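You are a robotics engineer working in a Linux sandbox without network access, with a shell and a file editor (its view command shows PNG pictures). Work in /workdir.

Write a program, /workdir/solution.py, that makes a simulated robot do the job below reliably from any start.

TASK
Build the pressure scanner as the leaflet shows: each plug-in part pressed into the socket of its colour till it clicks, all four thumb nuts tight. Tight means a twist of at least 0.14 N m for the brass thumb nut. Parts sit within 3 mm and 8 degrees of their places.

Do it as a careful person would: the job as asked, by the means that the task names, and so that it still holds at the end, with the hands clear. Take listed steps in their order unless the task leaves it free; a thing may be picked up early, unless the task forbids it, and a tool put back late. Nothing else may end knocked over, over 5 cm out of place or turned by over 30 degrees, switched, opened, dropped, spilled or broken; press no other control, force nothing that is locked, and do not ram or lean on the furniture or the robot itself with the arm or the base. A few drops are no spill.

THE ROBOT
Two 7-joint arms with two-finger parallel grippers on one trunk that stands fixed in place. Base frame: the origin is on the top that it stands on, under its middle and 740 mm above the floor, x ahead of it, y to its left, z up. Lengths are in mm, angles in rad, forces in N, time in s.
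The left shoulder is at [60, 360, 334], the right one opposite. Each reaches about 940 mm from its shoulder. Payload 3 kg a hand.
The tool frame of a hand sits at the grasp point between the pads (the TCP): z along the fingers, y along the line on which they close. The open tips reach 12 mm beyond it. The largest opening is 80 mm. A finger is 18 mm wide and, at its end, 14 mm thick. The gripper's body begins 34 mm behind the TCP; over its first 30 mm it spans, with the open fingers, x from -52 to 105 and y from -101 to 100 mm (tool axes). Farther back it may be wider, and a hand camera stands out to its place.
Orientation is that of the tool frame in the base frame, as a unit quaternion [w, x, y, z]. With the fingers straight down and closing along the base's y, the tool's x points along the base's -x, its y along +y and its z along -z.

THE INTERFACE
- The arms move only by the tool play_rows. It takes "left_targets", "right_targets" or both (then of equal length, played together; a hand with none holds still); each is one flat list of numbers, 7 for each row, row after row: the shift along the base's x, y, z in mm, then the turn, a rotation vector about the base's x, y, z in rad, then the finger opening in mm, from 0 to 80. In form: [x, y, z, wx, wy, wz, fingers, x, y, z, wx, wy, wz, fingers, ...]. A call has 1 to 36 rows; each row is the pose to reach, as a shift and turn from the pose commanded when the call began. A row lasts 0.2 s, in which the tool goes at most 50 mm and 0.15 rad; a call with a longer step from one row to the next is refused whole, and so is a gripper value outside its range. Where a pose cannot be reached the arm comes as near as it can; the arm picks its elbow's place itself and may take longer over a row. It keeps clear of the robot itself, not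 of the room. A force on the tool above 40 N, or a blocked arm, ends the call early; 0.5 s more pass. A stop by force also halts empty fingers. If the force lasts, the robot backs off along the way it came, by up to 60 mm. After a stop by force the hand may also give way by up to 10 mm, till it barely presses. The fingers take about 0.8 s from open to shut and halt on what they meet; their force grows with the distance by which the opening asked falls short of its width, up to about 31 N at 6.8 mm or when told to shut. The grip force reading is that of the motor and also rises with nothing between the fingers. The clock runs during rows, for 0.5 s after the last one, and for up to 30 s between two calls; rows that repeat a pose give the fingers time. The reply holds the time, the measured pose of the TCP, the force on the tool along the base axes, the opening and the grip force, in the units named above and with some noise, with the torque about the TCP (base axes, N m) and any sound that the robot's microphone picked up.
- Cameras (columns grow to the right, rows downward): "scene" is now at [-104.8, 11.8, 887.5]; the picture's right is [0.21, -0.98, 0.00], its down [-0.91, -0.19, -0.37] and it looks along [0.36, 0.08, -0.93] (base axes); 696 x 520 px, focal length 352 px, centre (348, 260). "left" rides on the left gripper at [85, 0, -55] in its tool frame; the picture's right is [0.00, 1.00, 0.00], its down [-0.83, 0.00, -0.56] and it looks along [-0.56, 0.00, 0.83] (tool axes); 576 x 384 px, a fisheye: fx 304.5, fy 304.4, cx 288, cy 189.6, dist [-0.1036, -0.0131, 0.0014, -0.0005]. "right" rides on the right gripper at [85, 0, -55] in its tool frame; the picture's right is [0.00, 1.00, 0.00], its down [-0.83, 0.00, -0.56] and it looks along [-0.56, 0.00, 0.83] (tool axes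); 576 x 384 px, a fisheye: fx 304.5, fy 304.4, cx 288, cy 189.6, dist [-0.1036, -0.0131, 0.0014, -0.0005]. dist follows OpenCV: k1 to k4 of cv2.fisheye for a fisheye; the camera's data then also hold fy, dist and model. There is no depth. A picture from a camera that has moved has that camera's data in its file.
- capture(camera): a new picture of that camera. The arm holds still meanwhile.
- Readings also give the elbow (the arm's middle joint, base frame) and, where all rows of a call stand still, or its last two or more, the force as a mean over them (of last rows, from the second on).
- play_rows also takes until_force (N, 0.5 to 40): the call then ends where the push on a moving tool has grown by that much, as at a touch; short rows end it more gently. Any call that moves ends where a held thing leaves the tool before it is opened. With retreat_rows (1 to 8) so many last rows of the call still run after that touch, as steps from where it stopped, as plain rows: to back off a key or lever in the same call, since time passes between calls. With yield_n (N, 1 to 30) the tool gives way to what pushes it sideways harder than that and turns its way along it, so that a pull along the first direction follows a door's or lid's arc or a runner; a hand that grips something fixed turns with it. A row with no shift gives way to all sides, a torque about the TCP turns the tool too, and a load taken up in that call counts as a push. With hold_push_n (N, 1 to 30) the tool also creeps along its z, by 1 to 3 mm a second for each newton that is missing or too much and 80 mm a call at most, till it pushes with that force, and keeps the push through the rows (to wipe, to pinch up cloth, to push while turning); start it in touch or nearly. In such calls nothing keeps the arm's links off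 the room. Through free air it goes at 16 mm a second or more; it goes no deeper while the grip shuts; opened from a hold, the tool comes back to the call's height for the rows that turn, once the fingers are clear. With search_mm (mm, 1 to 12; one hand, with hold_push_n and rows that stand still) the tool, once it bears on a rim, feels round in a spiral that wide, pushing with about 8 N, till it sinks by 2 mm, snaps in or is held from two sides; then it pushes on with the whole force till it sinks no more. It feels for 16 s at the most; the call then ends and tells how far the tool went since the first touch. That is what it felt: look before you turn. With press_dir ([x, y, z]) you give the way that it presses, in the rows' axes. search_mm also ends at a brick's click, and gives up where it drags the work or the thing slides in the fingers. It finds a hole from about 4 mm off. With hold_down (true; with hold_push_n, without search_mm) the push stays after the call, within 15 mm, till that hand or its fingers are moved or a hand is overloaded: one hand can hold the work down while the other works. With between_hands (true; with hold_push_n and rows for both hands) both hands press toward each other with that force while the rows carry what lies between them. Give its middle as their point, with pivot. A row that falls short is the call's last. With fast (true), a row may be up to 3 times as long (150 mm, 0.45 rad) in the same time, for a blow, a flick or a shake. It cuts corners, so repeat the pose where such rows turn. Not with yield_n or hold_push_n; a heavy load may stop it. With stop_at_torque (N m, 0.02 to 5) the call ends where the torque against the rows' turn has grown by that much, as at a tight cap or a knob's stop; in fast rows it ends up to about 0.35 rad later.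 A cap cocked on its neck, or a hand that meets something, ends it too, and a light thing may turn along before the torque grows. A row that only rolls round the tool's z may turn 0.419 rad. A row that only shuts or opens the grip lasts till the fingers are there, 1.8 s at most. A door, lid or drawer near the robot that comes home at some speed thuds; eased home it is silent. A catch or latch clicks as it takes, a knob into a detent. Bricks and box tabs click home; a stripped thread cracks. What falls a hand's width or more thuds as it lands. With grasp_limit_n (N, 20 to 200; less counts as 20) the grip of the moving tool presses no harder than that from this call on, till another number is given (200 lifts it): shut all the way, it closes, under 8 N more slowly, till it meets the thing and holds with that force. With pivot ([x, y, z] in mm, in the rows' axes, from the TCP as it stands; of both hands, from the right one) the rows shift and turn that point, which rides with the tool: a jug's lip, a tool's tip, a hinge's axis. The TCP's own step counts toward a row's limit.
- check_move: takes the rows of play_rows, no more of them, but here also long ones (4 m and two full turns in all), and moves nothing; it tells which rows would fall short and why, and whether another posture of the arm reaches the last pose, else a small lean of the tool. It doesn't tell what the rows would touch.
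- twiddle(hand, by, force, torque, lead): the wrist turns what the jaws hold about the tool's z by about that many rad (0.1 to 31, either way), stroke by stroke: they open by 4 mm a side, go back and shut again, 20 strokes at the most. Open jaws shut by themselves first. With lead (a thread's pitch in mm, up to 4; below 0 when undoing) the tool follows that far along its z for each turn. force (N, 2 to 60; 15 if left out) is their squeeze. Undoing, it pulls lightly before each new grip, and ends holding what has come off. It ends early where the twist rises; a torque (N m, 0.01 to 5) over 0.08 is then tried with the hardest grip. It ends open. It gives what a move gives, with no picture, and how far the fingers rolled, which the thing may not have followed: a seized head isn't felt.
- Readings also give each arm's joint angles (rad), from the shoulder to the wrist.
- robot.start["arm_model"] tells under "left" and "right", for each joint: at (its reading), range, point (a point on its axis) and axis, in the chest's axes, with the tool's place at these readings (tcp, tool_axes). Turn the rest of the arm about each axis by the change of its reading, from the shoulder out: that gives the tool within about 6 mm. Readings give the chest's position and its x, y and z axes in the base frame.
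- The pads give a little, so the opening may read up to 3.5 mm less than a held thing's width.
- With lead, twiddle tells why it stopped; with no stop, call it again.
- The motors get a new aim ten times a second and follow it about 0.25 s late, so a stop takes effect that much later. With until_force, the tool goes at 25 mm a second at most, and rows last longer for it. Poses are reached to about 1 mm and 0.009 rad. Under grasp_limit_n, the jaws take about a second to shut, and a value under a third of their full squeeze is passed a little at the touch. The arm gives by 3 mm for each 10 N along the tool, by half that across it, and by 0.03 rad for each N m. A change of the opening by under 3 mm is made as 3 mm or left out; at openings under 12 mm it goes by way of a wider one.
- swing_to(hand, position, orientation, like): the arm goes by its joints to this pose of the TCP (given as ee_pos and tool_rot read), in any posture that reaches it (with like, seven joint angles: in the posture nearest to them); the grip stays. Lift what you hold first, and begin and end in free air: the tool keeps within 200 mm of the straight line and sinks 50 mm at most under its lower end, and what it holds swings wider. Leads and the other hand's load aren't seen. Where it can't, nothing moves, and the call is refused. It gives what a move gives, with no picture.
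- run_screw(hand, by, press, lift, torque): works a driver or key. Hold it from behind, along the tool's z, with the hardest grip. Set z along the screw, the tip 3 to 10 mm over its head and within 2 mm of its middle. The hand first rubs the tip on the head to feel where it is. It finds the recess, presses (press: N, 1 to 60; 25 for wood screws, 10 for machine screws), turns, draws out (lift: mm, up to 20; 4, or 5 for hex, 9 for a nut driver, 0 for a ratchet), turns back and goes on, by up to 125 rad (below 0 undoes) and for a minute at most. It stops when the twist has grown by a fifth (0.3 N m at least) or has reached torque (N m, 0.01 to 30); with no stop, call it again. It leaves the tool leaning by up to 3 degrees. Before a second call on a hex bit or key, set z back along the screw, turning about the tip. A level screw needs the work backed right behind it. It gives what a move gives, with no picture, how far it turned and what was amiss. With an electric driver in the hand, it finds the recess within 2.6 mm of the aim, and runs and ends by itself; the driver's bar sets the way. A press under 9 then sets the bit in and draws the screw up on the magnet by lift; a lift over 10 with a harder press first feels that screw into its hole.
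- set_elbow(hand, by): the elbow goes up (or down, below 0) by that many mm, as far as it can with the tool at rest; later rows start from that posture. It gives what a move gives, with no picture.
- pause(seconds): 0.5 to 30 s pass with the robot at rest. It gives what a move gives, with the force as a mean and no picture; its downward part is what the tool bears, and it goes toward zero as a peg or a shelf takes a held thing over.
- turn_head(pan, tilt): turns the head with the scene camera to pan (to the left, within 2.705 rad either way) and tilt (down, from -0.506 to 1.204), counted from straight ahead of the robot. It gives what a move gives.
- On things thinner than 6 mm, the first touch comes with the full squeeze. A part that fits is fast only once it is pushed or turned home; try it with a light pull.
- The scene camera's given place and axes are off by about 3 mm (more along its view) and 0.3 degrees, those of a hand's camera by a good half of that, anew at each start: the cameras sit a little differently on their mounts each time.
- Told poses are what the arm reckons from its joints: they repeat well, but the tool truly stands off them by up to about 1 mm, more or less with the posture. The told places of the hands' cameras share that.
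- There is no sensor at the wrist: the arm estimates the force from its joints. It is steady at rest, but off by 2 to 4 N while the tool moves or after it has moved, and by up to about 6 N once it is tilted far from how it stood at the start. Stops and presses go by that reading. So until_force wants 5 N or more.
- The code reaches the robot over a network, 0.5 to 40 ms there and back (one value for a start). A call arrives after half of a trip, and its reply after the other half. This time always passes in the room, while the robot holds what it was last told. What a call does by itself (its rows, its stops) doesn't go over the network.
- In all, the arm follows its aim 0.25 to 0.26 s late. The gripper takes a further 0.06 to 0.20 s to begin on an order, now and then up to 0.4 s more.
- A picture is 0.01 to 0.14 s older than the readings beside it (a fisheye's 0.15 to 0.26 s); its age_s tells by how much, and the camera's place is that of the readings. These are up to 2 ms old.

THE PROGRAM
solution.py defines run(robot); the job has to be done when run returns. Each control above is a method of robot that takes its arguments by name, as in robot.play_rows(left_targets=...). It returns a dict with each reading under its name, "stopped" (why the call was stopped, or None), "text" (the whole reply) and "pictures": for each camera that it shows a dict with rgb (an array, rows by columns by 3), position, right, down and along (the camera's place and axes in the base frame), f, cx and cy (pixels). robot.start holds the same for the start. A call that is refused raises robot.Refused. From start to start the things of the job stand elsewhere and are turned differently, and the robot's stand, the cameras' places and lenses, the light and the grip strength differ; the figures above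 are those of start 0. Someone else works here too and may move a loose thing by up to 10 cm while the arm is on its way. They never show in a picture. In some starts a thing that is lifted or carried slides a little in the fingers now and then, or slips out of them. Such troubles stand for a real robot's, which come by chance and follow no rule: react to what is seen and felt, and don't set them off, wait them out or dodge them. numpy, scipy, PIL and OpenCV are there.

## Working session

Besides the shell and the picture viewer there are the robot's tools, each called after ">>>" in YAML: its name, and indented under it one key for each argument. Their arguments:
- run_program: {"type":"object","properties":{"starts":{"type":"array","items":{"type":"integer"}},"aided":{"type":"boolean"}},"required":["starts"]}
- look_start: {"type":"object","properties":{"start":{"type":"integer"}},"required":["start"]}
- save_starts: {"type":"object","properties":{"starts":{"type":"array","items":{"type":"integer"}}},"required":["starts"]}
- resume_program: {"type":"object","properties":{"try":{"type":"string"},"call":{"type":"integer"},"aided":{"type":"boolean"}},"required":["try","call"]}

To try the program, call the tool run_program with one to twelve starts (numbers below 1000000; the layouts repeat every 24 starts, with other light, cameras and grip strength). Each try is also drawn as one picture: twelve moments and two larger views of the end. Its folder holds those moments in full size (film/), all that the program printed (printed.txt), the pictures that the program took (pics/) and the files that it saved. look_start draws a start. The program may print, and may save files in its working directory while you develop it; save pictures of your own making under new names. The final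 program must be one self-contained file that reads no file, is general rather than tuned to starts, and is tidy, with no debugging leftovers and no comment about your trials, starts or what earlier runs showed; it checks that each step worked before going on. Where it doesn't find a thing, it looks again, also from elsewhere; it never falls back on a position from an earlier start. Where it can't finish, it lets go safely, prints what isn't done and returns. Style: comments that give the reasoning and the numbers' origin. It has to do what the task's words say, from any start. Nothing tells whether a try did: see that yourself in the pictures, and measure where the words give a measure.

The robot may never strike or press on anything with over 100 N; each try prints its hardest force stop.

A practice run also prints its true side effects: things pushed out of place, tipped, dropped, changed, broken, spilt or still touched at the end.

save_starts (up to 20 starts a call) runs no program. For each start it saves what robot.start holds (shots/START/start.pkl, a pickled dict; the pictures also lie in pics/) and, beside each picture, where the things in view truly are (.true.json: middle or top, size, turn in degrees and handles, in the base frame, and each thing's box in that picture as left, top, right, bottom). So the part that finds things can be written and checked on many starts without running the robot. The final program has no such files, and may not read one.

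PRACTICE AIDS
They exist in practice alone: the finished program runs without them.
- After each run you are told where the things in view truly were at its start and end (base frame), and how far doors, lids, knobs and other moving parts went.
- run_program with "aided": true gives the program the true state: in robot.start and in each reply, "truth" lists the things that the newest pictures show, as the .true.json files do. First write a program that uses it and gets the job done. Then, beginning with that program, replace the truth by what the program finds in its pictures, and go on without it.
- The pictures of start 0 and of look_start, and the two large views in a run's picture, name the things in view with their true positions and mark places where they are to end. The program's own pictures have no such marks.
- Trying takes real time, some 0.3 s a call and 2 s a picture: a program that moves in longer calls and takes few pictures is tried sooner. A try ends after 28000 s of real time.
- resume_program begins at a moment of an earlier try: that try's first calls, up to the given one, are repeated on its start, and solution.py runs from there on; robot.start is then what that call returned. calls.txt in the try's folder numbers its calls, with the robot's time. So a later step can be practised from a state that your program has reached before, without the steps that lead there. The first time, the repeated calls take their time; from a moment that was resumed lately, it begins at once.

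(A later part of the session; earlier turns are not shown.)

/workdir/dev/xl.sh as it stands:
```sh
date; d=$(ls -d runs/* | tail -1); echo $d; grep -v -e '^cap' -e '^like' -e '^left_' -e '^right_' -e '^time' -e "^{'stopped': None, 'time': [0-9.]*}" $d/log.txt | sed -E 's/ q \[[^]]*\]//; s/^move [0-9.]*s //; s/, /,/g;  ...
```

```bash
cd /workdir; sh dev/xl.sh | tail -n +10
```

```text
calib [-0.55   0.343  0.939  0.     0.    -0.004  0.252 -0.747 -4.279  0.001  0.001 -0.001] [0.043 0.036 0.153 0.    0.    0.003 0.351 0.3   0.16  0.001 0.002 0.003] 0.6673613790285556
swing 1.6s t 18.6 [251.0,212.3,94.2] cmd [251.  212.6  94.5] F [1.7,-1.4,-0.9] T [0.21,0.21,-0.04] gap 80.0 0.0
board [255.163 213.311  13.848] 96.1337931800895 0.6713214478033329
t 20.6 [250.7,212.9,54.5] cmd [251.2 212.9  54.4] F [0.7,-0.2,-0.4] T [0.13,0.07,-0.04] gap 21.8 0.1
t 22.1 [251.1,212.6,29.1] cmd [251.2 212.9  29.4] F [-0.1,-1.8,-0.1] T [0.1,-0.01,-0.12] gap 21.8 0.0
t 23.2 [251.0,212.6,29.2] cmd [251.2 212.9  29.4] F [-0.4,-1.9,0.3] T [0.09,-0.03,-0.11] gap 13.5 37.1
t 24.8 [250.9,212.9,114.4] cmd [251.2 212.9 114.4] F [-0.3,-1.1,-2.8] T [0.13,-0.02,-0.18] gap 13.5 37.0
swing 5.3s t 29.6 [182.2,37.2,121.5] cmd [181.7  36.9 121.3] F [1.2,1.9,-2.4] T [-0.23,0.13,-0.18] gap 13.5 36.9
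inhand [-0.239 -4.192 15.359] [ 0.505 -3.91  15.569] [-0.002 -0.001 -0.001] 0.6367790710720426
base [287.55   34.098   0.896] -91.32448796732939 0.5672066091527189
t 31.4 [291.7,33.4,106.5] cmd [291.5  33.5 106.4] F [-1.3,-0.4,-1.5] T [0.11,-0.15,-0.25] gap 13.5 37.0
t 32.1 [291.5,33.4,91.6] cmd [291.5  33.5  91.4] F [0.2,-0.4,-0.8] T [0.04,0.03,-0.18] gap 13.5 37.0
err [ 0.02  0.1  -0.15] [-0.001  0.002  0.003]
t 33.2 [291.7,33.1,84.2] cmd [291.5  33.5  84.4] F [0.1,-0.7,-1.3] T [0.1,-0.04,-0.18] gap 13.5 37.4
err [-0.18  0.4   0.25] [-0.003  0.001  0.003]
t 34.2 [291.6,34.0,79.8] cmd [291.4  33.8  79.4] F [0.5,-1.2,-1.6] T [0.2,0.0,-0.12] gap 13.5 37.0
err [-0.08 -0.5  -0.35] [-0.003  0.001  0.003]
t 35.1 [291.6,34.0,74.9] cmd [291.3  33.4  74.4] F [0.9,-1.2,-0.9] T [0.17,0.06,-0.2] gap 13.5 37.0
err [-0.08 -0.5  -0.45] [-0.001  0.002  0.003]
t 36.9 [291.6,33.4,70.9] cmd [291.3  33.1  70.4] F [0.4,-2.4,-0.8] T [0.29,-0.01,-0.18] gap 13.5 37.2
t 37.8 [291.5,33.1,67.0] cmd [291.3  33.1  66.4] F [1.5,-0.9,0.0] T [0.05,-0.19,-0.19] gap 13.5 36.8
t 39.3 [291.5,33.4,55.9] cmd [291.3  33.1  56.4] F [1.6,-1.0,-0.1] T [0.1,0.06,-0.11] gap 13.5 36.9
t 42.3 [291.4,33.4,36.3] cmd [291.3  33.1  36.4] F [0.3,-1.2,3.2] T [-0.01,-0.14,-0.14] gap 13.5 36.9 stopped in row 10 (right hand): the force on the tool changed by as much as was asked; the commanded pose now lies on the row's line,as far along as the tool got
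{'stopped': "stopped in row 10 (right hand): the force on the tool changed by as much as was asked; the commanded pose now lies on the row's line,as far along as the tool got",'time': 42.3,'stopped in row 10 (right hand)': "the force on the tool changed by as much as was asked; the commanded pose now lies on the row's line,as far along as the tool got"}
t 43.8 [291.3,33.8,36.1] cmd [291.3  33.1  32.4] F [-1.1,-1.6,-1.0] T [0.03,-0.25,-0.09] gap 13.5 37.0 stopped in row 2 (right hand): the force on the tool changed by as much as was asked; the commanded pose now lies on the row's line,as far along as the tool got
{'stopped': "stopped in row 2 (right hand): the force on the tool changed by as much as was asked; the commanded pose now lies on the row's line,as far along as the tool got",'time': 43.8,'stopped in row 2 (right hand)': "the force on the tool changed by as much as was asked; the commanded pose now lies on the row's line,as far along as the tool got"}
t 45.4 [291.8,33.7,36.1] cmd [291.3  33.8  36.1] F [0.9,-0.8,0.1] T [-0.06,-0.18,-0.08] gap 24.1 0.0
t 46.3 [290.6,33.1,125.9] cmd [291.3  33.8 126.1] F [-0.2,-2.0,-2.4] T [0.2,0.05,-0.24] gap 24.4 0.0
t 47.8 [290.7,33.2,125.7] cmd [291.3  33.8 126.1] F [0.0,-1.7,-2.1] T [0.17,0.07,-0.23] gap 80.0 0.0
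swing 2.4s t 52.8 [164.0,93.2,84.3] cmd [164.   93.   84.5] F [1.2,-2.5,0.6] T [0.29,0.22,-0.09] gap 80.0 0.1
yellow [161.663  93.12   -0.19 ] 134.47391368938256 0.5000786479923807
t 54.8 [161.4,93.0,43.9] cmd [161.7  93.1  44.3] F [1.2,-0.9,0.4] T [0.0,0.17,-0.26] gap 25.6 0.0
t 56.3 [161.7,93.2,19.4] cmd [161.7  93.1  19.3] F [0.7,-0.5,-0.2] T [-0.04,0.1,-0.21] gap 25.6 0.0
t 57.2 [161.6,93.2,19.4] cmd [161.7  93.1  19.3] F [0.6,-0.5,-0.2] T [-0.04,0.09,-0.22] gap 17.1 36.7
t 58.7 [161.6,92.9,104.2] cmd [161.7  93.1 104.3] F [1.1,-0.3,-1.7] T [-0.02,0.24,-0.22] gap 17.1 36.9
swing 5.1s t 62.9 [255.1,18.5,94.0] cmd [255.1  18.9  93.5] F [0.4,-0.9,-0.7] T [0.13,0.21,-0.15] gap 17.1 36.7
inhand [ 0.122 -0.04  19.59 ] [ 0.768  0.076 19.805] [-0.002 -0.005  0.004] 0.5128990167698559
base [287.218  34.31    0.132] -91.391561101157 0.1881748420998413
t 64.5 [254.2,18.0,67.7] cmd [254.7  18.2  67.9] F [1.8,-0.7,-0.6] T [0.15,0.1,-0.14] gap 17.1 36.8
err [0.54 0.24 0.23] [ 0.    -0.001  0.001]
t 65.5 [254.1,17.7,62.1] cmd [254.7  18.2  61.9] F [0.4,-1.3,0.5] T [0.14,0.01,-0.11] gap 17.1 36.7
err [ 0.64  0.54 -0.17] [ 0.    -0.001  0.001]
t 66.4 [254.7,19.1,57.2] cmd [255.2  18.6  56.9] F [0.6,-1.1,0.4] T [0.13,-0.01,-0.13] gap 17.1 36.5
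err [ 0.04 -0.86 -0.27] [ 0.    -0.001  0.001]
t 67.3 [255.4,17.7,52.0] cmd [255.2  18.   51.9] F [-0.9,-1.1,0.7] T [0.08,-0.11,-0.09] gap 17.1 37.4
err [-0.66  0.54 -0.07] [ 0.    -0.001  0.001]
t 70.4 [254.3,18.6,42.9] cmd [254.8  18.4  39.9] F [0.5,-1.1,1.8] T [0.09,0.05,-0.05] gap 17.1 37.5 stopped in row 9 (right hand): the force on the tool changed by as much as was asked; the commanded pose now lies on the row's line,as far along as the tool got
{'stopped': "stopped in row 9 (right hand): the force on the tool changed by as much as was asked; the commanded pose now lies on the row's line,as far along as the tool got",'time': 70.4,'stopped in row 9 (right hand)': "the force on the tool changed by as much as was asked; the commanded pose now lies on the row's line,as far along as the tool got"}
seat [254.741  18.245  42.933]
t 71.5 [254.3,18.6,42.5] cmd [254.3  18.6  41.4] F [0.3,-1.4,3.3] T [0.01,0.08,-0.06] gap 17.1 36.7
t 72.6 [254.4,18.7,42.5] cmd [254.3  18.6  39.9] F [-0.5,-2.8,9.0] T [-0.06,0.1,-0.07] gap 17.1 37.5
t 73.7 [254.4,18.8,42.4] cmd [254.3  18.6  38.4] F [-0.8,-3.5,11.9] T [-0.07,0.13,-0.06] gap 17.1 37.2
t 74.9 [254.6,18.9,42.4] cmd [254.4  18.8  40.9] F [-1.4,-2.5,16.8] T [-0.08,0.19,-0.07] gap 17.1 36.4
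t 76.0 [254.7,19.0,42.4] cmd [254.4  18.8  39.4] F [-1.9,-3.2,19.8] T [-0.12,0.2,-0.07] gap 17.1 36.8
t 77.1 [257.0,19.7,41.1] cmd [254.7  19.   40.9] F [2.1,-1.9,19.2] T [-0.08,-0.03,-0.05] gap 17.1 37.3
t 78.2 [257.3,19.9,41.0] cmd [254.7  19.   39.4] F [4.0,-3.6,21.6] T [-0.1,-0.04,0.0] gap 17.1 36.9
t 79.4 [257.8,19.9,40.7] cmd [257.3  19.9  39.5] F [3.7,-1.9,23.8] T [-0.08,-0.02,-0.03] gap 17.1 37.0
t 82.3 [258.0,19.8,42.2] cmd [257.3  19.9  39.5] F [-0.8,-1.1,-1.3] T [0.11,-0.02,-0.1] gap 25.1 0.1
t 83.2 [254.5,18.5,120.1] cmd [257.3  19.9 129.5] F [-0.6,-1.0,-1.1] T [0.11,-0.11,-0.1] gap 25.1 0.0
t 84.5 [254.6,18.7,120.0] cmd [254.5  18.5 120.1] F [-0.2,-1.5,-0.9] T [0.15,-0.07,-0.09] gap 80.0 0.1
```

```bash
cd /workdir && ls && ls src dev runs && wc -l src/*.py dev/*.py && cat dev/mont.py && ls runs/010_start19 && cat /tmp/e.py
```

```text
dev
pics
runs
shots
solution.py
src
start0
dev:
ba.py
lib.py
meas.py
mont.py
x_core.py
x_more.py
xl.sh

runs:
003_start2
004_start2
006_start2
007_start19
008_start19
009_start19
010_start19

src:
00_head.py
10_geometry.py
20_shapes.py
25_parts.py
30_view.py
50_arm.py
   11 src/00_head.py
   84 src/10_geometry.py
  131 src/20_shapes.py
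   65 src/25_parts.py
  163 src/30_view.py
  120 src/50_arm.py
   51 dev/ba.py
   21 dev/lib.py
   27 dev/meas.py
   15 dev/mont.py
   47 dev/x_core.py
   42 dev/x_more.py
  777 total
import sys,pickle,cv2,numpy as np
def load(f):
    if f.endswith('.pkl'):
        d=pickle.load(open(f,'rb'))
        p=list(d['pictures'].values())[0] if 'pictures' in d else d
        return p['rgb'][:,:,::-1].copy()
    return cv2.imread(f)
def mont(ims,cols,out='/tmp/a.png'):
    h=max(i.shape[0] for i in ims); w=max(i.shape[1] for i in ims)
    ims=[cv2.copyMakeBorder(i,0,h-i.shape[0],0,w-i.shape[1],cv2.BORDER_CONSTANT) for i in ims]
    while len(ims)%cols: ims.append(np.zeros_like(ims[0]))
    cv2.imwrite(out,np.vstack([np.hstack(ims[i:i+cols]) for i in range(0,len(ims),cols)]))
if __name__=='__main__':
    cols=int(sys.argv[1]); sc=float(sys.argv[2])
    mont([cv2.resize(load(f)[::-1,::-1],None,fx=sc,fy=sc,interpolation=cv2.INTER_CUBIC if sc>1 else cv2.INTER_AREA) for f in sys.argv[3:]],cols)
BM.pkl
board_close.pkl
board_done.pkl
board_hover.pkl
board_in.pkl
board_over.pkl
calls.txt
calright0.pkl
calright1.pkl
calright2.pkl
calright3.pkl
film
film.png
log.txt
pics
printed.txt
solution.py
yellow_close.pkl
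yellow_done.pkl
yellow_hover.pkl
yellow_in.pkl
yellow_over.pkl
def run(robot):
    x=XX(robot); h='right'
    x.move('left',[672,128,380])
    swing(x,'left',[300,600,400],down(0))
    swing(x,'right',[400,-200,330],down(0))
    B,M=calib(x,h,level_pose([288,34,0],np.radians(-91)))
    pickle.dump((B,M),open('/workdir/runs/BM.pkl' if 0 else 'BM.pkl','wb'))
    sb=sensor_board_shape()
    H=pick(x,h,M,sb,level_pose([255,213,14],np.radians(96)),pose_of([0,4,15.5],down(0)),'board',14,[5,5,3,.02,.02,.05])
    slot=pose_of([0,0,20]); asm=base_shape()
    T=over(x,h,M,sb,H,asm,B,slot,'board',-110*B[:3,1]+[0,0,85])
    go(x,h,shifted(T,[0,0,70]))
    e=creep(x,h,T,[55,48,43,38]); V(x,h,'board_close',M)
    for z in (34,30,20,0,-4): go(x,h,shifted(T,e+[0,0,z]),step=2,until_force=6); extra(x)
    V(x,h,'board_in',M)
    x.move(h,g=24); x.move(h,x.p[h]+[0,0,90]); x.move(h,g=80); V(x,h,'board_done',M)
    asm.add(sb,slot)
    s=sensor_shape('blue')
    H=pick(x,h,M,s,level_pose([164,93,0],np.radians(136)),pose_of([0,0,19.5],down(0)),'yellow',18)
    if (B@inverse(H))[1,0]<0: H=H@level_pose([0,0,0],np.pi)
    slot=pose_of([16,-32,23])
    T=over(x,h,M,s,H,asm,B,slot,'yellow',[0,0,50])
    e=creep(x,h,T,[25,19,14,9]); V(x,h,'yellow_close',M)
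    go(x,h,shifted(T,e+[0,0,-3]),step=1.5,until_force=6); extra(x); print('seat',T[:3,3])
    for k in range(8): x.move(h,x.p[h]+[0,0,-1.5],hold=2); extra(x)
    V(x,h,'yellow_in',M)
    x.move(h,g=25); x.move(h,x.p[h]+[0,0,90]); x.move(h,g=80); V(x,h,'yellow_done',M)
```

```bash
cd /workdir && cat src/*.py
```

```text
"""Builds the pressure scanner in the order of its leaflet.

Lengths are in mm, angles in rad, forces in N. A pose is a 4 x 4 matrix in the base frame.
"""
import math
import time

import cv2
import numpy as np
from scipy.spatial.transform import Rotation


# ------------------------------------------------------------------------------------ geometry

X, Y, Z = np.eye(3)


def unit(v):
    return v / (np.linalg.norm(v, axis=-1, keepdims=True) + 1e-12)


def rotation(vector):
    return Rotation.from_rotvec(vector).as_matrix()


def turn_between(a, b):
    """The rotation vector, in the base's axes, that turns pose a to pose b."""
    return Rotation.from_matrix(b[:3, :3] @ a[:3, :3].T).as_rotvec()


def pose_of(position=(0, 0, 0), axes=np.eye(3)):
    """One pose, or a stack of them where the arguments are stacks."""
    position = np.asarray(position, float)
    pose = np.zeros(np.broadcast_shapes(position.shape[:-1], axes.shape[:-2]) + (4, 4))
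    pose[..., :3, :3], pose[..., :3, 3], pose[..., 3, 3] = axes, position, 1
    return pose


def level_pose(position, yaw):
    return pose_of(position, rotation(np.multiply.outer(yaw, Z)))


def yaw_of(pose):
    return math.atan2(pose[1, 0], pose[0, 0])


def shifted(pose, by):
    return pose_of(pose[..., :3, 3] + by, pose[..., :3, :3])


def inverse(pose):
    return np.linalg.inv(pose)


def turned(pose, vectors):
    return vectors @ np.swapaxes(pose[..., :3, :3], -1, -2)


def placed(pose, points):
    return turned(pose, points) + pose[..., None, :3, 3]


def distance(a, b):
    return float(np.linalg.norm(a[:3, 3] - b[:3, 3]))


def grid(*axes):
    """All combinations of the values along the axes, one to a row."""
    return np.stack(np.meshgrid(*axes, indexing="ij"), -1).reshape(-1, len(axes)).astype(float)


def spread(low, high, step):
    """Evenly spaced values from low to high, no more than step apart."""
    return np.linspace(low, high, math.ceil((high - low) / step - 1e-9) + 1)


def circle(count):
    return np.arange(count) * 2 * math.pi / count


def box_distance(points, low, high):
    """Signed distance of points from a box whose sides lie along the axes."""
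    excess = np.maximum(np.asarray(low) - points, points - np.asarray(high))
    return np.linalg.norm(np.maximum(excess, 0), axis=-1) + np.minimum(excess.max(-1), 0)


def behind_boxes(points, eye, boxes):
    """For each point and each (low, high) box: does the box cut the line of sight?"""
    sight = eye - points
    length = np.linalg.norm(sight, axis=1, keepdims=True)
    reach = (boxes[None] - points[:, None, None]) / (sight / length + 1e-12)[:, None, None]
    enter, leave = reach.min(2).max(2), reach.max(2).min(2)
    # A line that merely starts on the box or grazes it passes.
    return np.minimum(leave, length) - np.maximum(enter, 0) > 0.3


# --------------------------------------------------------------------------------------- shapes

class Shape:
    """A rigid thing made of blocks and upright cylinders, sampled for matching with pictures.

    An edge sample holds a point, its tangent, the normals of the two faces that meet there,
    a radius (for the outline of a cylinder, which shifts with the point of view), the index
    of its solid and a weight. A face sample holds a point, its normal and its solid.
    """

    def __init__(self, step):
        self.step = step
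        self.edges = np.zeros((0, 15))
        self.faces = np.zeros((0, 7))
        self.colours = []
        self.solids = np.zeros((0, 2, 3))

    def _add_edge(self, points, tangent, first, second, radius=0, weight=1):
        tail = np.array([radius, len(self.solids) - 1, weight], float)
        rows = np.hstack(np.broadcast_arrays(points, tangent, first, second, tail))
        self.edges = np.vstack([self.edges, rows])

    def _add_face(self, points, normal, colour):
        if colour:
            solid = np.full((len(points), 1), len(self.solids) - 1)
            rows = np.hstack([points, np.broadcast_to(normal, points.shape), solid])
            self.faces = np.vstack([self.faces, rows])
            self.colours += [colour] * len(points)

    def _inner(self, low, high, step):
        count = max(1, round((high - low) / step))
        return low + (np.arange(count) + 0.5) * (high - low) / count

    def block(self, middle, size, bottom, top, colour, weight=1, step=None):
        step = step or self.step
        ends = np.array([[middle[0] - size[0] / 2, middle[1] - size[1] / 2, bottom],
                         [middle[0] + size[0] / 2, middle[1] + size[1] / 2, top]])
        self.solids = np.concatenate([self.solids, ends[None]])
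        thin = top - bottom < 2.5  # its lower edges blur into the upper ones
        axes = np.eye(3)
        for a, b, c in ((0, 1, 2), (1, 0, 2), (2, 0, 1)):
            for i, j in ((0, 0), (0, 1), (1, 0), (1, 1)):
                if not thin or (a != 2 and j == 1):
                    along = self._inner(ends[0, a], ends[1, a], step)
                    points = grid(along, [ends[i, b]], [ends[j, c]]) @ axes[[a, b, c]]
                    self._add_edge(points, axes[a], (2 * i - 1) * axes[b], (2 * j - 1) * axes[c],
                                   weight=weight)
            for i in (0, 1):
                if not thin or a == 2:
                    across = [self._inner(ends[0, k], ends[1, k], 2 * step) for k in (b, c)]
                    points = grid([ends[i, a]], *across) @ axes[[a, b, c]]
                    self._add_face(points, (2 * i - 1) * axes[a], colour)
        return self

    def cylinder(self, middle, radius, bottom, top, colour, ends=None, bore=0, weight=1):
        """ends is the colour of its flat faces, where they are to be matched as well."""
        x, y = middle
        bounds = [[x - radius, y - radius, bottom], [x + radius, y + radius, top]]
        self.solids = np.concatenate([self.solids, [bounds]])
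        for side in (-radius, radius):
            axis = grid([x], [y], self._inner(bottom, top, self.step))
            self._add_edge(axis, Z, Z, -Z, side, weight)
        outward = self._spokes(radius, 2 * self.step)
        for height in self._inner(bottom, top, 2 * self.step):
            self._add_face([x, y, height] + radius * outward, outward, colour)
        if ends:
            for height, normal in ((bottom, -Z), (top, Z)):
                outward = self._spokes(radius, self.step)
                self._add_edge([x, y, height] + radius * outward, np.cross(Z, outward), normal,
                               outward, weight=weight)
                self._add_face([x, y, height] + (radius + bore) / 2 * outward, normal, ends)
                if bore:
                    self.ring(middle, bore, height, normal, weight)
        return self

    def _spokes(self, radius, step):
        angles = circle(max(10, round(2 * math.pi * radius / step)))
        return np.column_stack([np.cos(angles), np.sin(angles), 0 * angles])

    def ring(self, middle, radius, height, normal=Z, weight=1):
        """A circle drawn on a face of the solid that was added last."""
        outward = self._spokes(radius, self.step)
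        self._add_edge([*middle, height] + radius * outward, np.cross(Z, outward), normal, normal,
                       weight=weight)
        return self

    def frame(self, middle, size, height, weight=1):
        """A rectangle drawn on top of the solid that was added last."""
        for a, along, across in ((0, X, Y), (1, Y, X)):
            for side in (-0.5, 0.5):
                run = self._inner(-size[a] / 2, size[a] / 2, self.step)
                points = [*middle, height] + np.outer(run, along) + side * size[1 - a] * across
                self._add_edge(points, along, Z, Z, weight=weight)
        return self

    def add(self, other, pose):
        """Takes in another shape, which is shifted but not turned."""
        edges, faces, shift = other.edges.copy(), other.faces.copy(), pose[:3, 3]
        edges[:, :3] += shift
        faces[:, :3] += shift
        edges[:, 13] += len(self.solids)
        faces[:, 6] += len(self.solids)
        self.edges, self.faces = np.vstack([self.edges, edges]), np.vstack([self.faces, faces])
        self.colours = self.colours + other.colours
        self.solids = np.concatenate([self.solids, other.solids + shift])
        return self

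    def _unhidden(self, points, solid, eye):
        hidden = behind_boxes(points, eye, self.solids)
        hidden[np.arange(len(points)), solid.astype(int)] = False
        return ~hidden.any(1)

    def edges_seen(self, eye):
        """Points, tangents and weights of the edges in sight from eye (in the shape's frame)."""
        points, tangents = self.edges[:, :3], self.edges[:, 3:6]
        points = points + self.edges[:, 12:13] * unit(np.cross(tangents, eye - points))
        sight = unit(eye - points)
        facing = np.maximum((sight * self.edges[:, 6:9]).sum(1), (sight * self.edges[:, 9:12]).sum(1))
        seen = facing > 0.12  # a face seen more nearly edge-on is too narrow to resolve
        seen[seen] = self._unhidden(points[seen], self.edges[seen, 13], eye)
        return points[seen], tangents[seen], self.edges[seen, 14]

    def faces_seen(self, eye):
        """Points, colours and apparent sizes of the face samples in sight from eye."""
        points = self.faces[:, :3]
        facing = (unit(eye - points) * self.faces[:, 3:6]).sum(1)
        seen = facing > 0.25
        seen[seen] = self._unhidden(points[seen], self.faces[seen, 6], eye)
        return points[seen], np.array(self.colours)[seen], facing[seen]


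# ---------------------------------------------------------------------------------------- parts
# All sizes were measured on the kit with the hand cameras. A part's frame has its origin under
# its middle, and its axes run like the base's once the part is in place.

POSTS = [(-62, 40), (62, 40), (62, -8), (-62, -8)]
POST_TOP = 55
SENSOR_SOCKETS = {"white": (48, -32), "blue": (16, -32), "yellow": (-16, -32), "red": (-48, -32)}


def base_shape():
    shape = Shape(2).block((0, 0), (149, 103), 10, 12, "grey", weight=0.5, step=6)
    for foot in POSTS + [(-62, -42), (0, -42), (62, -42)]:
        shape.cylinder(foot, 4.6, 12.4, 20, "yellow", ends="yellow")
    for post in POSTS:
        shape.cylinder(post, 2.45, 21, POST_TOP - 2, "grey")
    return shape


def board_shape(size, colour, holes, sockets):
    shape = Shape(1.5).block((0, 0), size, 0, 2, colour, weight=0.5, step=6)
    for hole in holes:
        shape.ring(hole, 2.8, 2.2).ring(hole, 5.05, 2.2)
    for middle, outside, inside, top, tint in sockets:
        shape.block(middle, outside, 2, top, tint, step=2.5).frame(middle, inside, top, weight=0.5)
    return shape


def sensor_board_shape():
    sockets = [(middle, (20, 20), (16, 11), 9, tint) for tint, middle in SENSOR_SOCKETS.items()]
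    shape = board_shape((143.7, 97.6), "green", POSTS, sockets)
    return shape.block((0, 4), (35.8, 13.8), 2, 14.8, "black", step=2.5)


def logger_board_shape():
    sockets = [((-16, 0), (40, 20.2), (32.4, 12.4), 12, "black"), ((24, 0), (18, 22), (12, 16.2), 12, "orange")]
    return board_shape((143.6, 65.7), "blue", grid([-62, 62], [-24, 24]), sockets)


def sensor_shape(colour):
    shape = Shape(1.5).block((0, 0), (17.8, 17.8), 6, 18, colour).block((0, 0), (13.8, 9), 0, 6, "black")
    for x in (-4.5, 4.5):
        shape.cylinder((x, 0), 1.65, 18, 25, "black", ends="black", weight=0.5)
    return shape


def terminal_shape():
    shape = Shape(1.5).block((0, 0), (9, 13.8), 0, 6, "black").block((0, 0), (15.8, 19.8), 6, 20, "orange")
    for y in (-5, 5):
        shape.cylinder((0, y), 2.2, 20, 20.3, None, ends="grey", weight=0.5)
    return shape


def controller_shape():
    shape = Shape(1.5).block((0, 0), (30, 10), 0, 6, "black").block((0, 0), (39.8, 19.8), 6, 14, "black")
    return shape.block((0, 0), (18, 14), 14, 16, "grey")


def spacer_shape():
    return Shape(1.5).cylinder((0, 0), 6, 0, 20, "mirror", ends="grey", bore=2.8)


def nut_shape():
    return Shape(1.5).cylinder((0, 0), 8.85, 0, 12, "yellow", ends="yellow", bore=2.55)


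# ------------------------------------------------------------------------------------- pictures

# The hand camera in the tool frame (its axes: right, down, along), from the robot's description.
CAMERA = pose_of([85, 0, -55], np.array([[0, -0.8275, -0.5615], [1, 0, 0], [0, -0.5615, 0.8275]]))


def hand_boxes(gap):
    """What of the hand can block its camera's sight: body, finger roots and fingertips."""
    boxes = [[[-21, -104, -100], [21, 104, -33]]]
    for side in (-1, 1):
        for half_width, inner, outer, back, front in ((12, 0, 29, -40, -9), (10, -1.5, 17, -10, 12)):
            low, high = sorted((side * (gap / 2 + inner), side * (gap / 2 + outer)))
            boxes.append([[-half_width, low, back], [half_width, high, front]])
    return np.array(boxes, float)


def sample(image, pixels):
    """Bilinear values of an image at an array of (column, row) places."""
    flat = pixels.reshape(-1, 2).astype(np.float32)
    padded = np.zeros((-(-(len(flat) + 1) // 1024) * 1024, 2), np.float32)  # remap limits a side
    padded[:len(flat)] = flat
    values = cv2.remap(image, padded.reshape(-1, 1024, 2), None, cv2.INTER_LINEAR,
                       borderMode=cv2.BORDER_REPLICATE)
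    return values.reshape(len(padded), -1)[:len(flat)].reshape(pixels.shape[:-1] + image.shape[2:])


class View:
    """A picture with its camera. mount is the camera's true place relative to the told one."""

    def __init__(self, picture, mount=np.eye(4), gap=None):
        axes = np.column_stack([picture["right"], picture["down"], picture["along"]])
        self.told = pose_of(picture["position"], Rotation.from_matrix(axes).as_matrix())
        self.pose = self.told @ mount
        self.focal = np.array([picture["f"], picture.get("fy", picture["f"])])
        self.centre = np.array([picture["cx"], picture["cy"]]) - 0.5
        self.fisheye = picture["dist"] if picture.get("model") == "fisheye" else None
        self.rgb = cv2.GaussianBlur(np.asarray(picture["rgb"], np.float32), (0, 0), 0.6)
        self.screens = []  # (pose, boxes) of whatever stands in the way
        if gap is not None:
            self.tool = self.told @ inverse(CAMERA)
            self.screens.append((self.tool, hand_boxes(gap)))

    @property
    def eye(self):
        return self.pose[:3, 3]

    def eye_in(self, pose):
        return (self.eye - pose[:3, 3]) @ pose[:3, :3]

    def _radius(self, angle):
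        if self.fisheye is None:
            return np.tan(np.minimum(angle, 1.4))
        angle = np.minimum(angle, 1.45)
        return angle * np.polyval([*self.fisheye[::-1], 1], angle * angle)

    def project(self, points):
        local = (points - self.eye) @ self.pose[:3, :3]
        off_axis = np.hypot(local[..., 0], local[..., 1]) + 1e-9
        scale = self._radius(np.arctan2(off_axis, local[..., 2])) / off_axis
        return self.centre + self.focal * local[..., :2] * scale[..., None]

    def rays(self, pixels):
        offset = (np.asarray(pixels, float) - self.centre) / self.focal
        angles = np.linspace(0, 1.39, 400)
        angle = np.interp(np.linalg.norm(offset, axis=-1), self._radius(angles), angles)[..., None]
        return np.concatenate([unit(offset) * np.sin(angle), np.cos(angle)], -1) @ self.pose[:3, :3].T

    def at_height(self, pixels, height):
        rays = self.rays(pixels)
        return self.eye + rays * ((height - self.eye[2]) / np.minimum(rays[..., 2:], -1e-3))

    def within(self, pixels, margin=3):
        size = np.array(self.rgb.shape[1::-1])
        inside = ((pixels > margin) & (pixels < size - 1 - margin)).all(-1)
        if self.fisheye is not None:  # its image is a circle as wide as the picture
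            inside &= np.linalg.norm(pixels - self.centre, axis=-1) < size[0] / 2 - 3 - margin
        return inside

    def sees(self, points):
        seen = self.within(self.project(points))
        for pose, boxes in self.screens:
            seen[seen] = ~behind_boxes(placed(inverse(pose), points[seen]), self.eye_in(pose), boxes).any(1)
        return seen

    def outline(self, shape, pose):
        """The shape's edge points in sight, with their pixels, normals in the picture and weights."""
        points, tangents, weights = shape.edges_seen(self.eye_in(pose))
        seen = self.sees(placed(pose, points))
        points, tangents, weights = points[seen], tangents[seen], weights[seen]
        world = placed(pose, points)
        pixels = self.project(world)
        along = self.project(world + turned(pose, tangents)) - pixels
        # An edge that runs toward the camera covers fewer pixels and counts for less.
        length = np.linalg.norm(np.cross(turned(pose, tangents), unit(world - self.eye)), axis=1)
        return points, pixels, unit(along)[:, ::-1] * [1, -1], weights * length

    def find_edges(self, pixels, normals, span):
        """How far along each normal (within span pixels) the likeliest edge lies, and how sure."""
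        steps = np.arange(-span - 1, span + 1.25, 0.5)
        line = pixels[:, None] + steps[:, None] * normals[:, None]
        aside = normals[:, None, ::-1] * [1, -1]
        profile = sum(sample(self.rgb, line + k * aside) for k in (-1, 0, 1)) / 3
        # Contrast relative to brightness, so that the edges of black parts count too.
        slope = np.linalg.norm(profile[:, 2:] - profile[:, :-2], axis=2)
        slope /= np.sqrt(profile.mean((1, 2)) + 10)[:, None]
        before, here, after = slope[:, :-2], slope[:, 1:-1], slope[:, 2:]
        offset = steps[2:-2] + 0.25 * (before - after) / np.minimum(before - 2 * here + after, -1e-6)
        sure = np.where((here >= before) & (here > after), here ** 2 / (here ** 2 + EDGE_CONTRAST ** 2), 0)
        best = np.argmax(sure * here ** 0.25 * np.exp(-(steps[2:-2] / span) ** 2), axis=1)
        rows = np.arange(len(pixels))
        return np.clip(offset[rows, best], -span - 1, span + 1), sure[rows, best]


EDGE_CONTRAST = 0.9  # about three times what the cameras' grain gives in find_edges
EDGE_NOISE = 0.7  # pixels; more than the scatter, since neighbouring samples err alike


def settle(shape, views, arrange, spreads, spans):
    """Fits the shape's edges to those in the pictures by robust Gauss-Newton steps.

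    arrange(values) gives the shape's pose for each view; the values start at zero and are
    expected to stay within their spreads. Each span is one round of matching, that many pixels
    wide. Returns the values, their covariance and the share of the edges that were found.
    """
    values = np.zeros(len(spreads))
    prior = np.diag(1 / np.square(spreads))
    nudges = np.diag(np.asarray(spreads) * 1e-3)
    normal_matrix, share = prior, 0.0
    for span in spans:
        outlines = [view.outline(shape, pose) for view, pose in zip(views, arrange(values))]
        weights = np.concatenate([outline[3] for outline in outlines])
        if weights.sum() < 8:
            return values, np.linalg.inv(prior), 0.0
        found = [view.find_edges(*outline[1:3], span) for view, outline in zip(views, outlines)]
        offsets, sure = map(np.concatenate, zip(*found))
        jacobian = np.column_stack([
            np.concatenate([((view.project(placed(pose, points)) - pixels) * normals).sum(1)
                            for view, pose, (points, pixels, normals, _)
                            in zip(views, arrange(values + nudge), outlines)]) / nudge.sum()
            for nudge in nudges])
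        step = np.zeros_like(values)
        for _ in range(4):
            trust = weights * sure / (1 + ((offsets - jacobian @ step) / (0.4 * span)) ** 2) ** 2
            weighted = jacobian.T * trust / EDGE_NOISE ** 2
            normal_matrix = weighted @ jacobian + prior
            step = np.linalg.solve(normal_matrix, weighted @ offsets - prior @ values)
        values = values + step
        share = float(np.average(sure * np.exp(-(offsets - jacobian @ step) ** 2), weights=weights))
    arrange(values)
    return values, np.linalg.inv(normal_matrix), share


def nudged(pose, values, axes=np.eye(3)):
    """The pose shifted by values[:3] and turned about its origin by values[3:6], in these axes."""
    return pose_of(pose[:3, 3] + axes @ values[:3], rotation(axes @ values[3:6]) @ pose[:3, :3])


def refine(shape, pose, views, spreads, spans=(5, 3, 2, 1.5, 1.5)):
    """The pose near the given one that fits the pictures best, and the share of edges found."""
    values, _, share = settle(shape, views, lambda v: [nudged(pose, v)] * len(views), spreads, spans)
    return nudged(pose, values), share


# ----------------------------------------------------------------------------------- kinematics

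# Link lengths as they follow from robot.start["arm_model"]: upper arm, offset of the elbow,
# forearm, offset of the wrist, and wrist to TCP.
UPPER_ARM, ELBOW_OFFSET, FOREARM, WRIST_OFFSET, HAND_LENGTH = 316, 82.5, 384, 88, 207
RELAXED = np.array([0, -0.2, 0, 2.2, 0, 1.1, -0.785])  # elbow up, tool down, last joint centred


def bead_row(link, start, end, radius, count):
    return [[link, *point, radius] for point in np.linspace(start, end, count)]


# The arm as balls (link, x, y, z, radius), measured in pictures of it. The links are
# 0 shoulder, 1 upper arm, 2 and 3 the two sides of the elbow, 4 forearm, 5 wrist, 6 hand.
BALLS = np.array(
    bead_row(0, (0, -75, 0), (0, -25, -120), 55, 3)
    + bead_row(1, (0, 75, 0), (0, 0, 150), 55, 4)
    + bead_row(2, (-82, 0, -100), (0, 56, 0), 55, 4)
    + bead_row(3, (0, -56, 0), (-82, 0, 110), 55, 4)
    + bead_row(4, (0, 0, -235), (0, 20, -195), 55, 2)
    + bead_row(4, (0, 65, -140), (0, 90, -60), 36, 3)
    + bead_row(4, (0, 78, 0), (0, 78, 0), 52, 1)
    + bead_row(5, (0, 0, 0), (-50, 0, 0), 50, 2)
    + bead_row(5, (-88, 0, -40), (-88, 0, 70), 46, 4))


def hand_points(gap):
    """Points all over the hand's surface in the tool frame, closest together on the fingers."""
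    body = grid([-19, 0, 19], spread(-101, 101, 12), [-35, -55, -78, -100])
    small_box = grid([-52, -40, -28], [-16, 0, 16], [-44, -62, -79])
    lens = [[x, y, z] for x, z in ((76, -62), (87, -54), (98, -47), (110, -66), (90, -81), (55, -78))
            for y in (-13, 0, 13)]
    handle = grid([-20, 20], [-100, -70, 70, 92], [-125, -145])
    tips = grid(spread(-9, 9, 3), gap / 2 + spread(0, 14, 3.5), [TIP, 4, -2, -8])
    roots = np.vstack([grid([-10, 0, 10], gap / 2 + np.array([out - 10, out]), [z])
                       for out, z in ((19, -15), (24, -22), (26, -30))])
    fingers = np.vstack([tips, roots])
    return np.vstack([fingers, fingers * [1, -1, 1], body, small_box, lens, handle])


TIP = 12  # the fingertips reach this far beyond the TCP


def body_distance(points):
    """Distance from the parts of the robot that never move: the mast and the arms' feet."""
    radial = np.hypot(points[..., 0], points[..., 1])
    drum = box_distance(np.stack([radial, points[..., 2]], -1), (-50, -50), (50, 80))
    plate = box_distance(points, (-110, -29, 80), (64, 29, 102))
    upright = points + np.multiply.outer(0.13 * np.maximum(points[..., 2] - 100, 0), X)  # it leans back
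    nearest = np.minimum(np.minimum(drum, plate), box_distance(upright, (-45, -18, 0), (10, 18, 1000)))
    aside = np.abs(points[..., 1]) - 360
    column = np.stack([np.hypot(points[..., 0] - 60, aside), points[..., 2]], -1)
    foot = np.stack([points[..., 0] - 60, aside, points[..., 2]], -1)
    for part in (box_distance(column, (-58, -50), (58, 260)),
                 box_distance(foot, (-105, -35, -50), (25, 35, 100)) - 40,
                 box_distance(foot, (-125, -62, -50), (42, 62, -12)) - 30):
        nearest = np.minimum(nearest, part)
    return nearest


class Chain:
    """Kinematics of one arm. Joint angles are as the robot reads them."""

    def __init__(self, model, chest):
        self.shoulder = np.add(model["point"][0], chest)
        self.low, self.high = np.array(model["range"]).T
        sense = np.sign(model["axis"][0][2])  # one arm counts its rolling joints the other way
        self.sense = np.array([sense, 1, sense, 1, sense, 1, sense])

    def links(self, joints):
        """Poses of the seven links, the last being the tool; for one posture or a stack."""
        angles = np.moveaxis(joints * self.sense, -1, 0)
        steps = (self.shoulder, 0 * X, UPPER_ARM * Z, 0 * X, FOREARM * Z - ELBOW_OFFSET * X, 0 * X,
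                 HAND_LENGTH * Z - WRIST_OFFSET * X)
        pose, poses = np.eye(4), []
        for index, (step, angle) in enumerate(zip(steps, angles)):
            pose = pose @ pose_of(step, rotation(np.multiply.outer(angle, Y if index % 2 else Z)))
            if index == 2:
                pose = pose @ pose_of(ELBOW_OFFSET * X)
            poses.append(pose)
        return np.stack(poses, -3)

    def postures(self, tools, rolls):
        """Inverse kinematics in closed form, for each tool pose and each angle of the last joint.

        Gives two postures (wrist bent either way) for each angle, NaN where there is none.
        """
        def dot(a, b):
            return (a * b).sum(-1, keepdims=True)

        tool_x, tool_y, tool_z, tcp = (tools[:, None, :3, k] for k in range(4))
        q7 = np.tile(rolls * self.sense[6], 2)[..., None]
        bend = np.repeat([1, -1], np.shape(rolls)[-1])[:, None]
        x6, y6 = np.sin(q7) * tool_y - np.cos(q7) * tool_x, np.sin(q7) * tool_x + np.cos(q7) * tool_y
        reach = tcp - HAND_LENGTH * tool_z - WRIST_OFFSET * x6 - self.shoulder
        with np.errstate(invalid="ignore"):
            # The distance from shoulder to wrist fixes the elbow's angle.
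            a = 2 * (FOREARM * UPPER_ARM - ELBOW_OFFSET ** 2)
            b = 2 * ELBOW_OFFSET * (FOREARM + UPPER_ARM)
            rest = dot(reach, reach) - UPPER_ARM ** 2 - FOREARM ** 2 - 2 * ELBOW_OFFSET ** 2
            q4 = math.atan2(b, a) + np.arccos(rest / math.hypot(a, b))
            # That fixes the forearm's angle to this line, and it is square to joint 6.
            along = UPPER_ARM * np.cos(q4) + ELBOW_OFFSET * np.sin(q4) + FOREARM
            across = ELBOW_OFFSET * (np.cos(q4) - 1) - UPPER_ARM * np.sin(q4)
            u, v = dot(reach, x6), dot(reach, tool_z)
            q6 = np.arctan2(u, v) - bend * np.arccos(along / np.hypot(u, v))
        fore = np.sin(q6) * x6 + np.cos(q6) * tool_z
        x4 = (reach - along * fore) / across
        y4 = np.cross(fore, x4)
        upper = np.cos(q4) * fore - np.sin(q4) * x4
        # Of the shoulder's two ways to point the upper arm, take the one that twists it less.
        y2 = unit(np.cross(Z, upper))
        y2 = y2 * np.where(dot(y2, y4) < 0, -1, 1)
        q1 = np.arctan2(-y2[..., :1], y2[..., 1:2])
        q2 = np.arctan2(dot(np.cross(Z, upper), y2), upper[..., 2:])
        q3 = np.arctan2(dot(np.cross(y2, y4), upper), dot(y2, y4))
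        q5 = np.arctan2(dot(np.cross(y4, y6), fore), dot(y4, y6))
        return np.concatenate(np.broadcast_arrays(q1, q2, q3, q4, q5, q6, q7), -1) * self.sense
```

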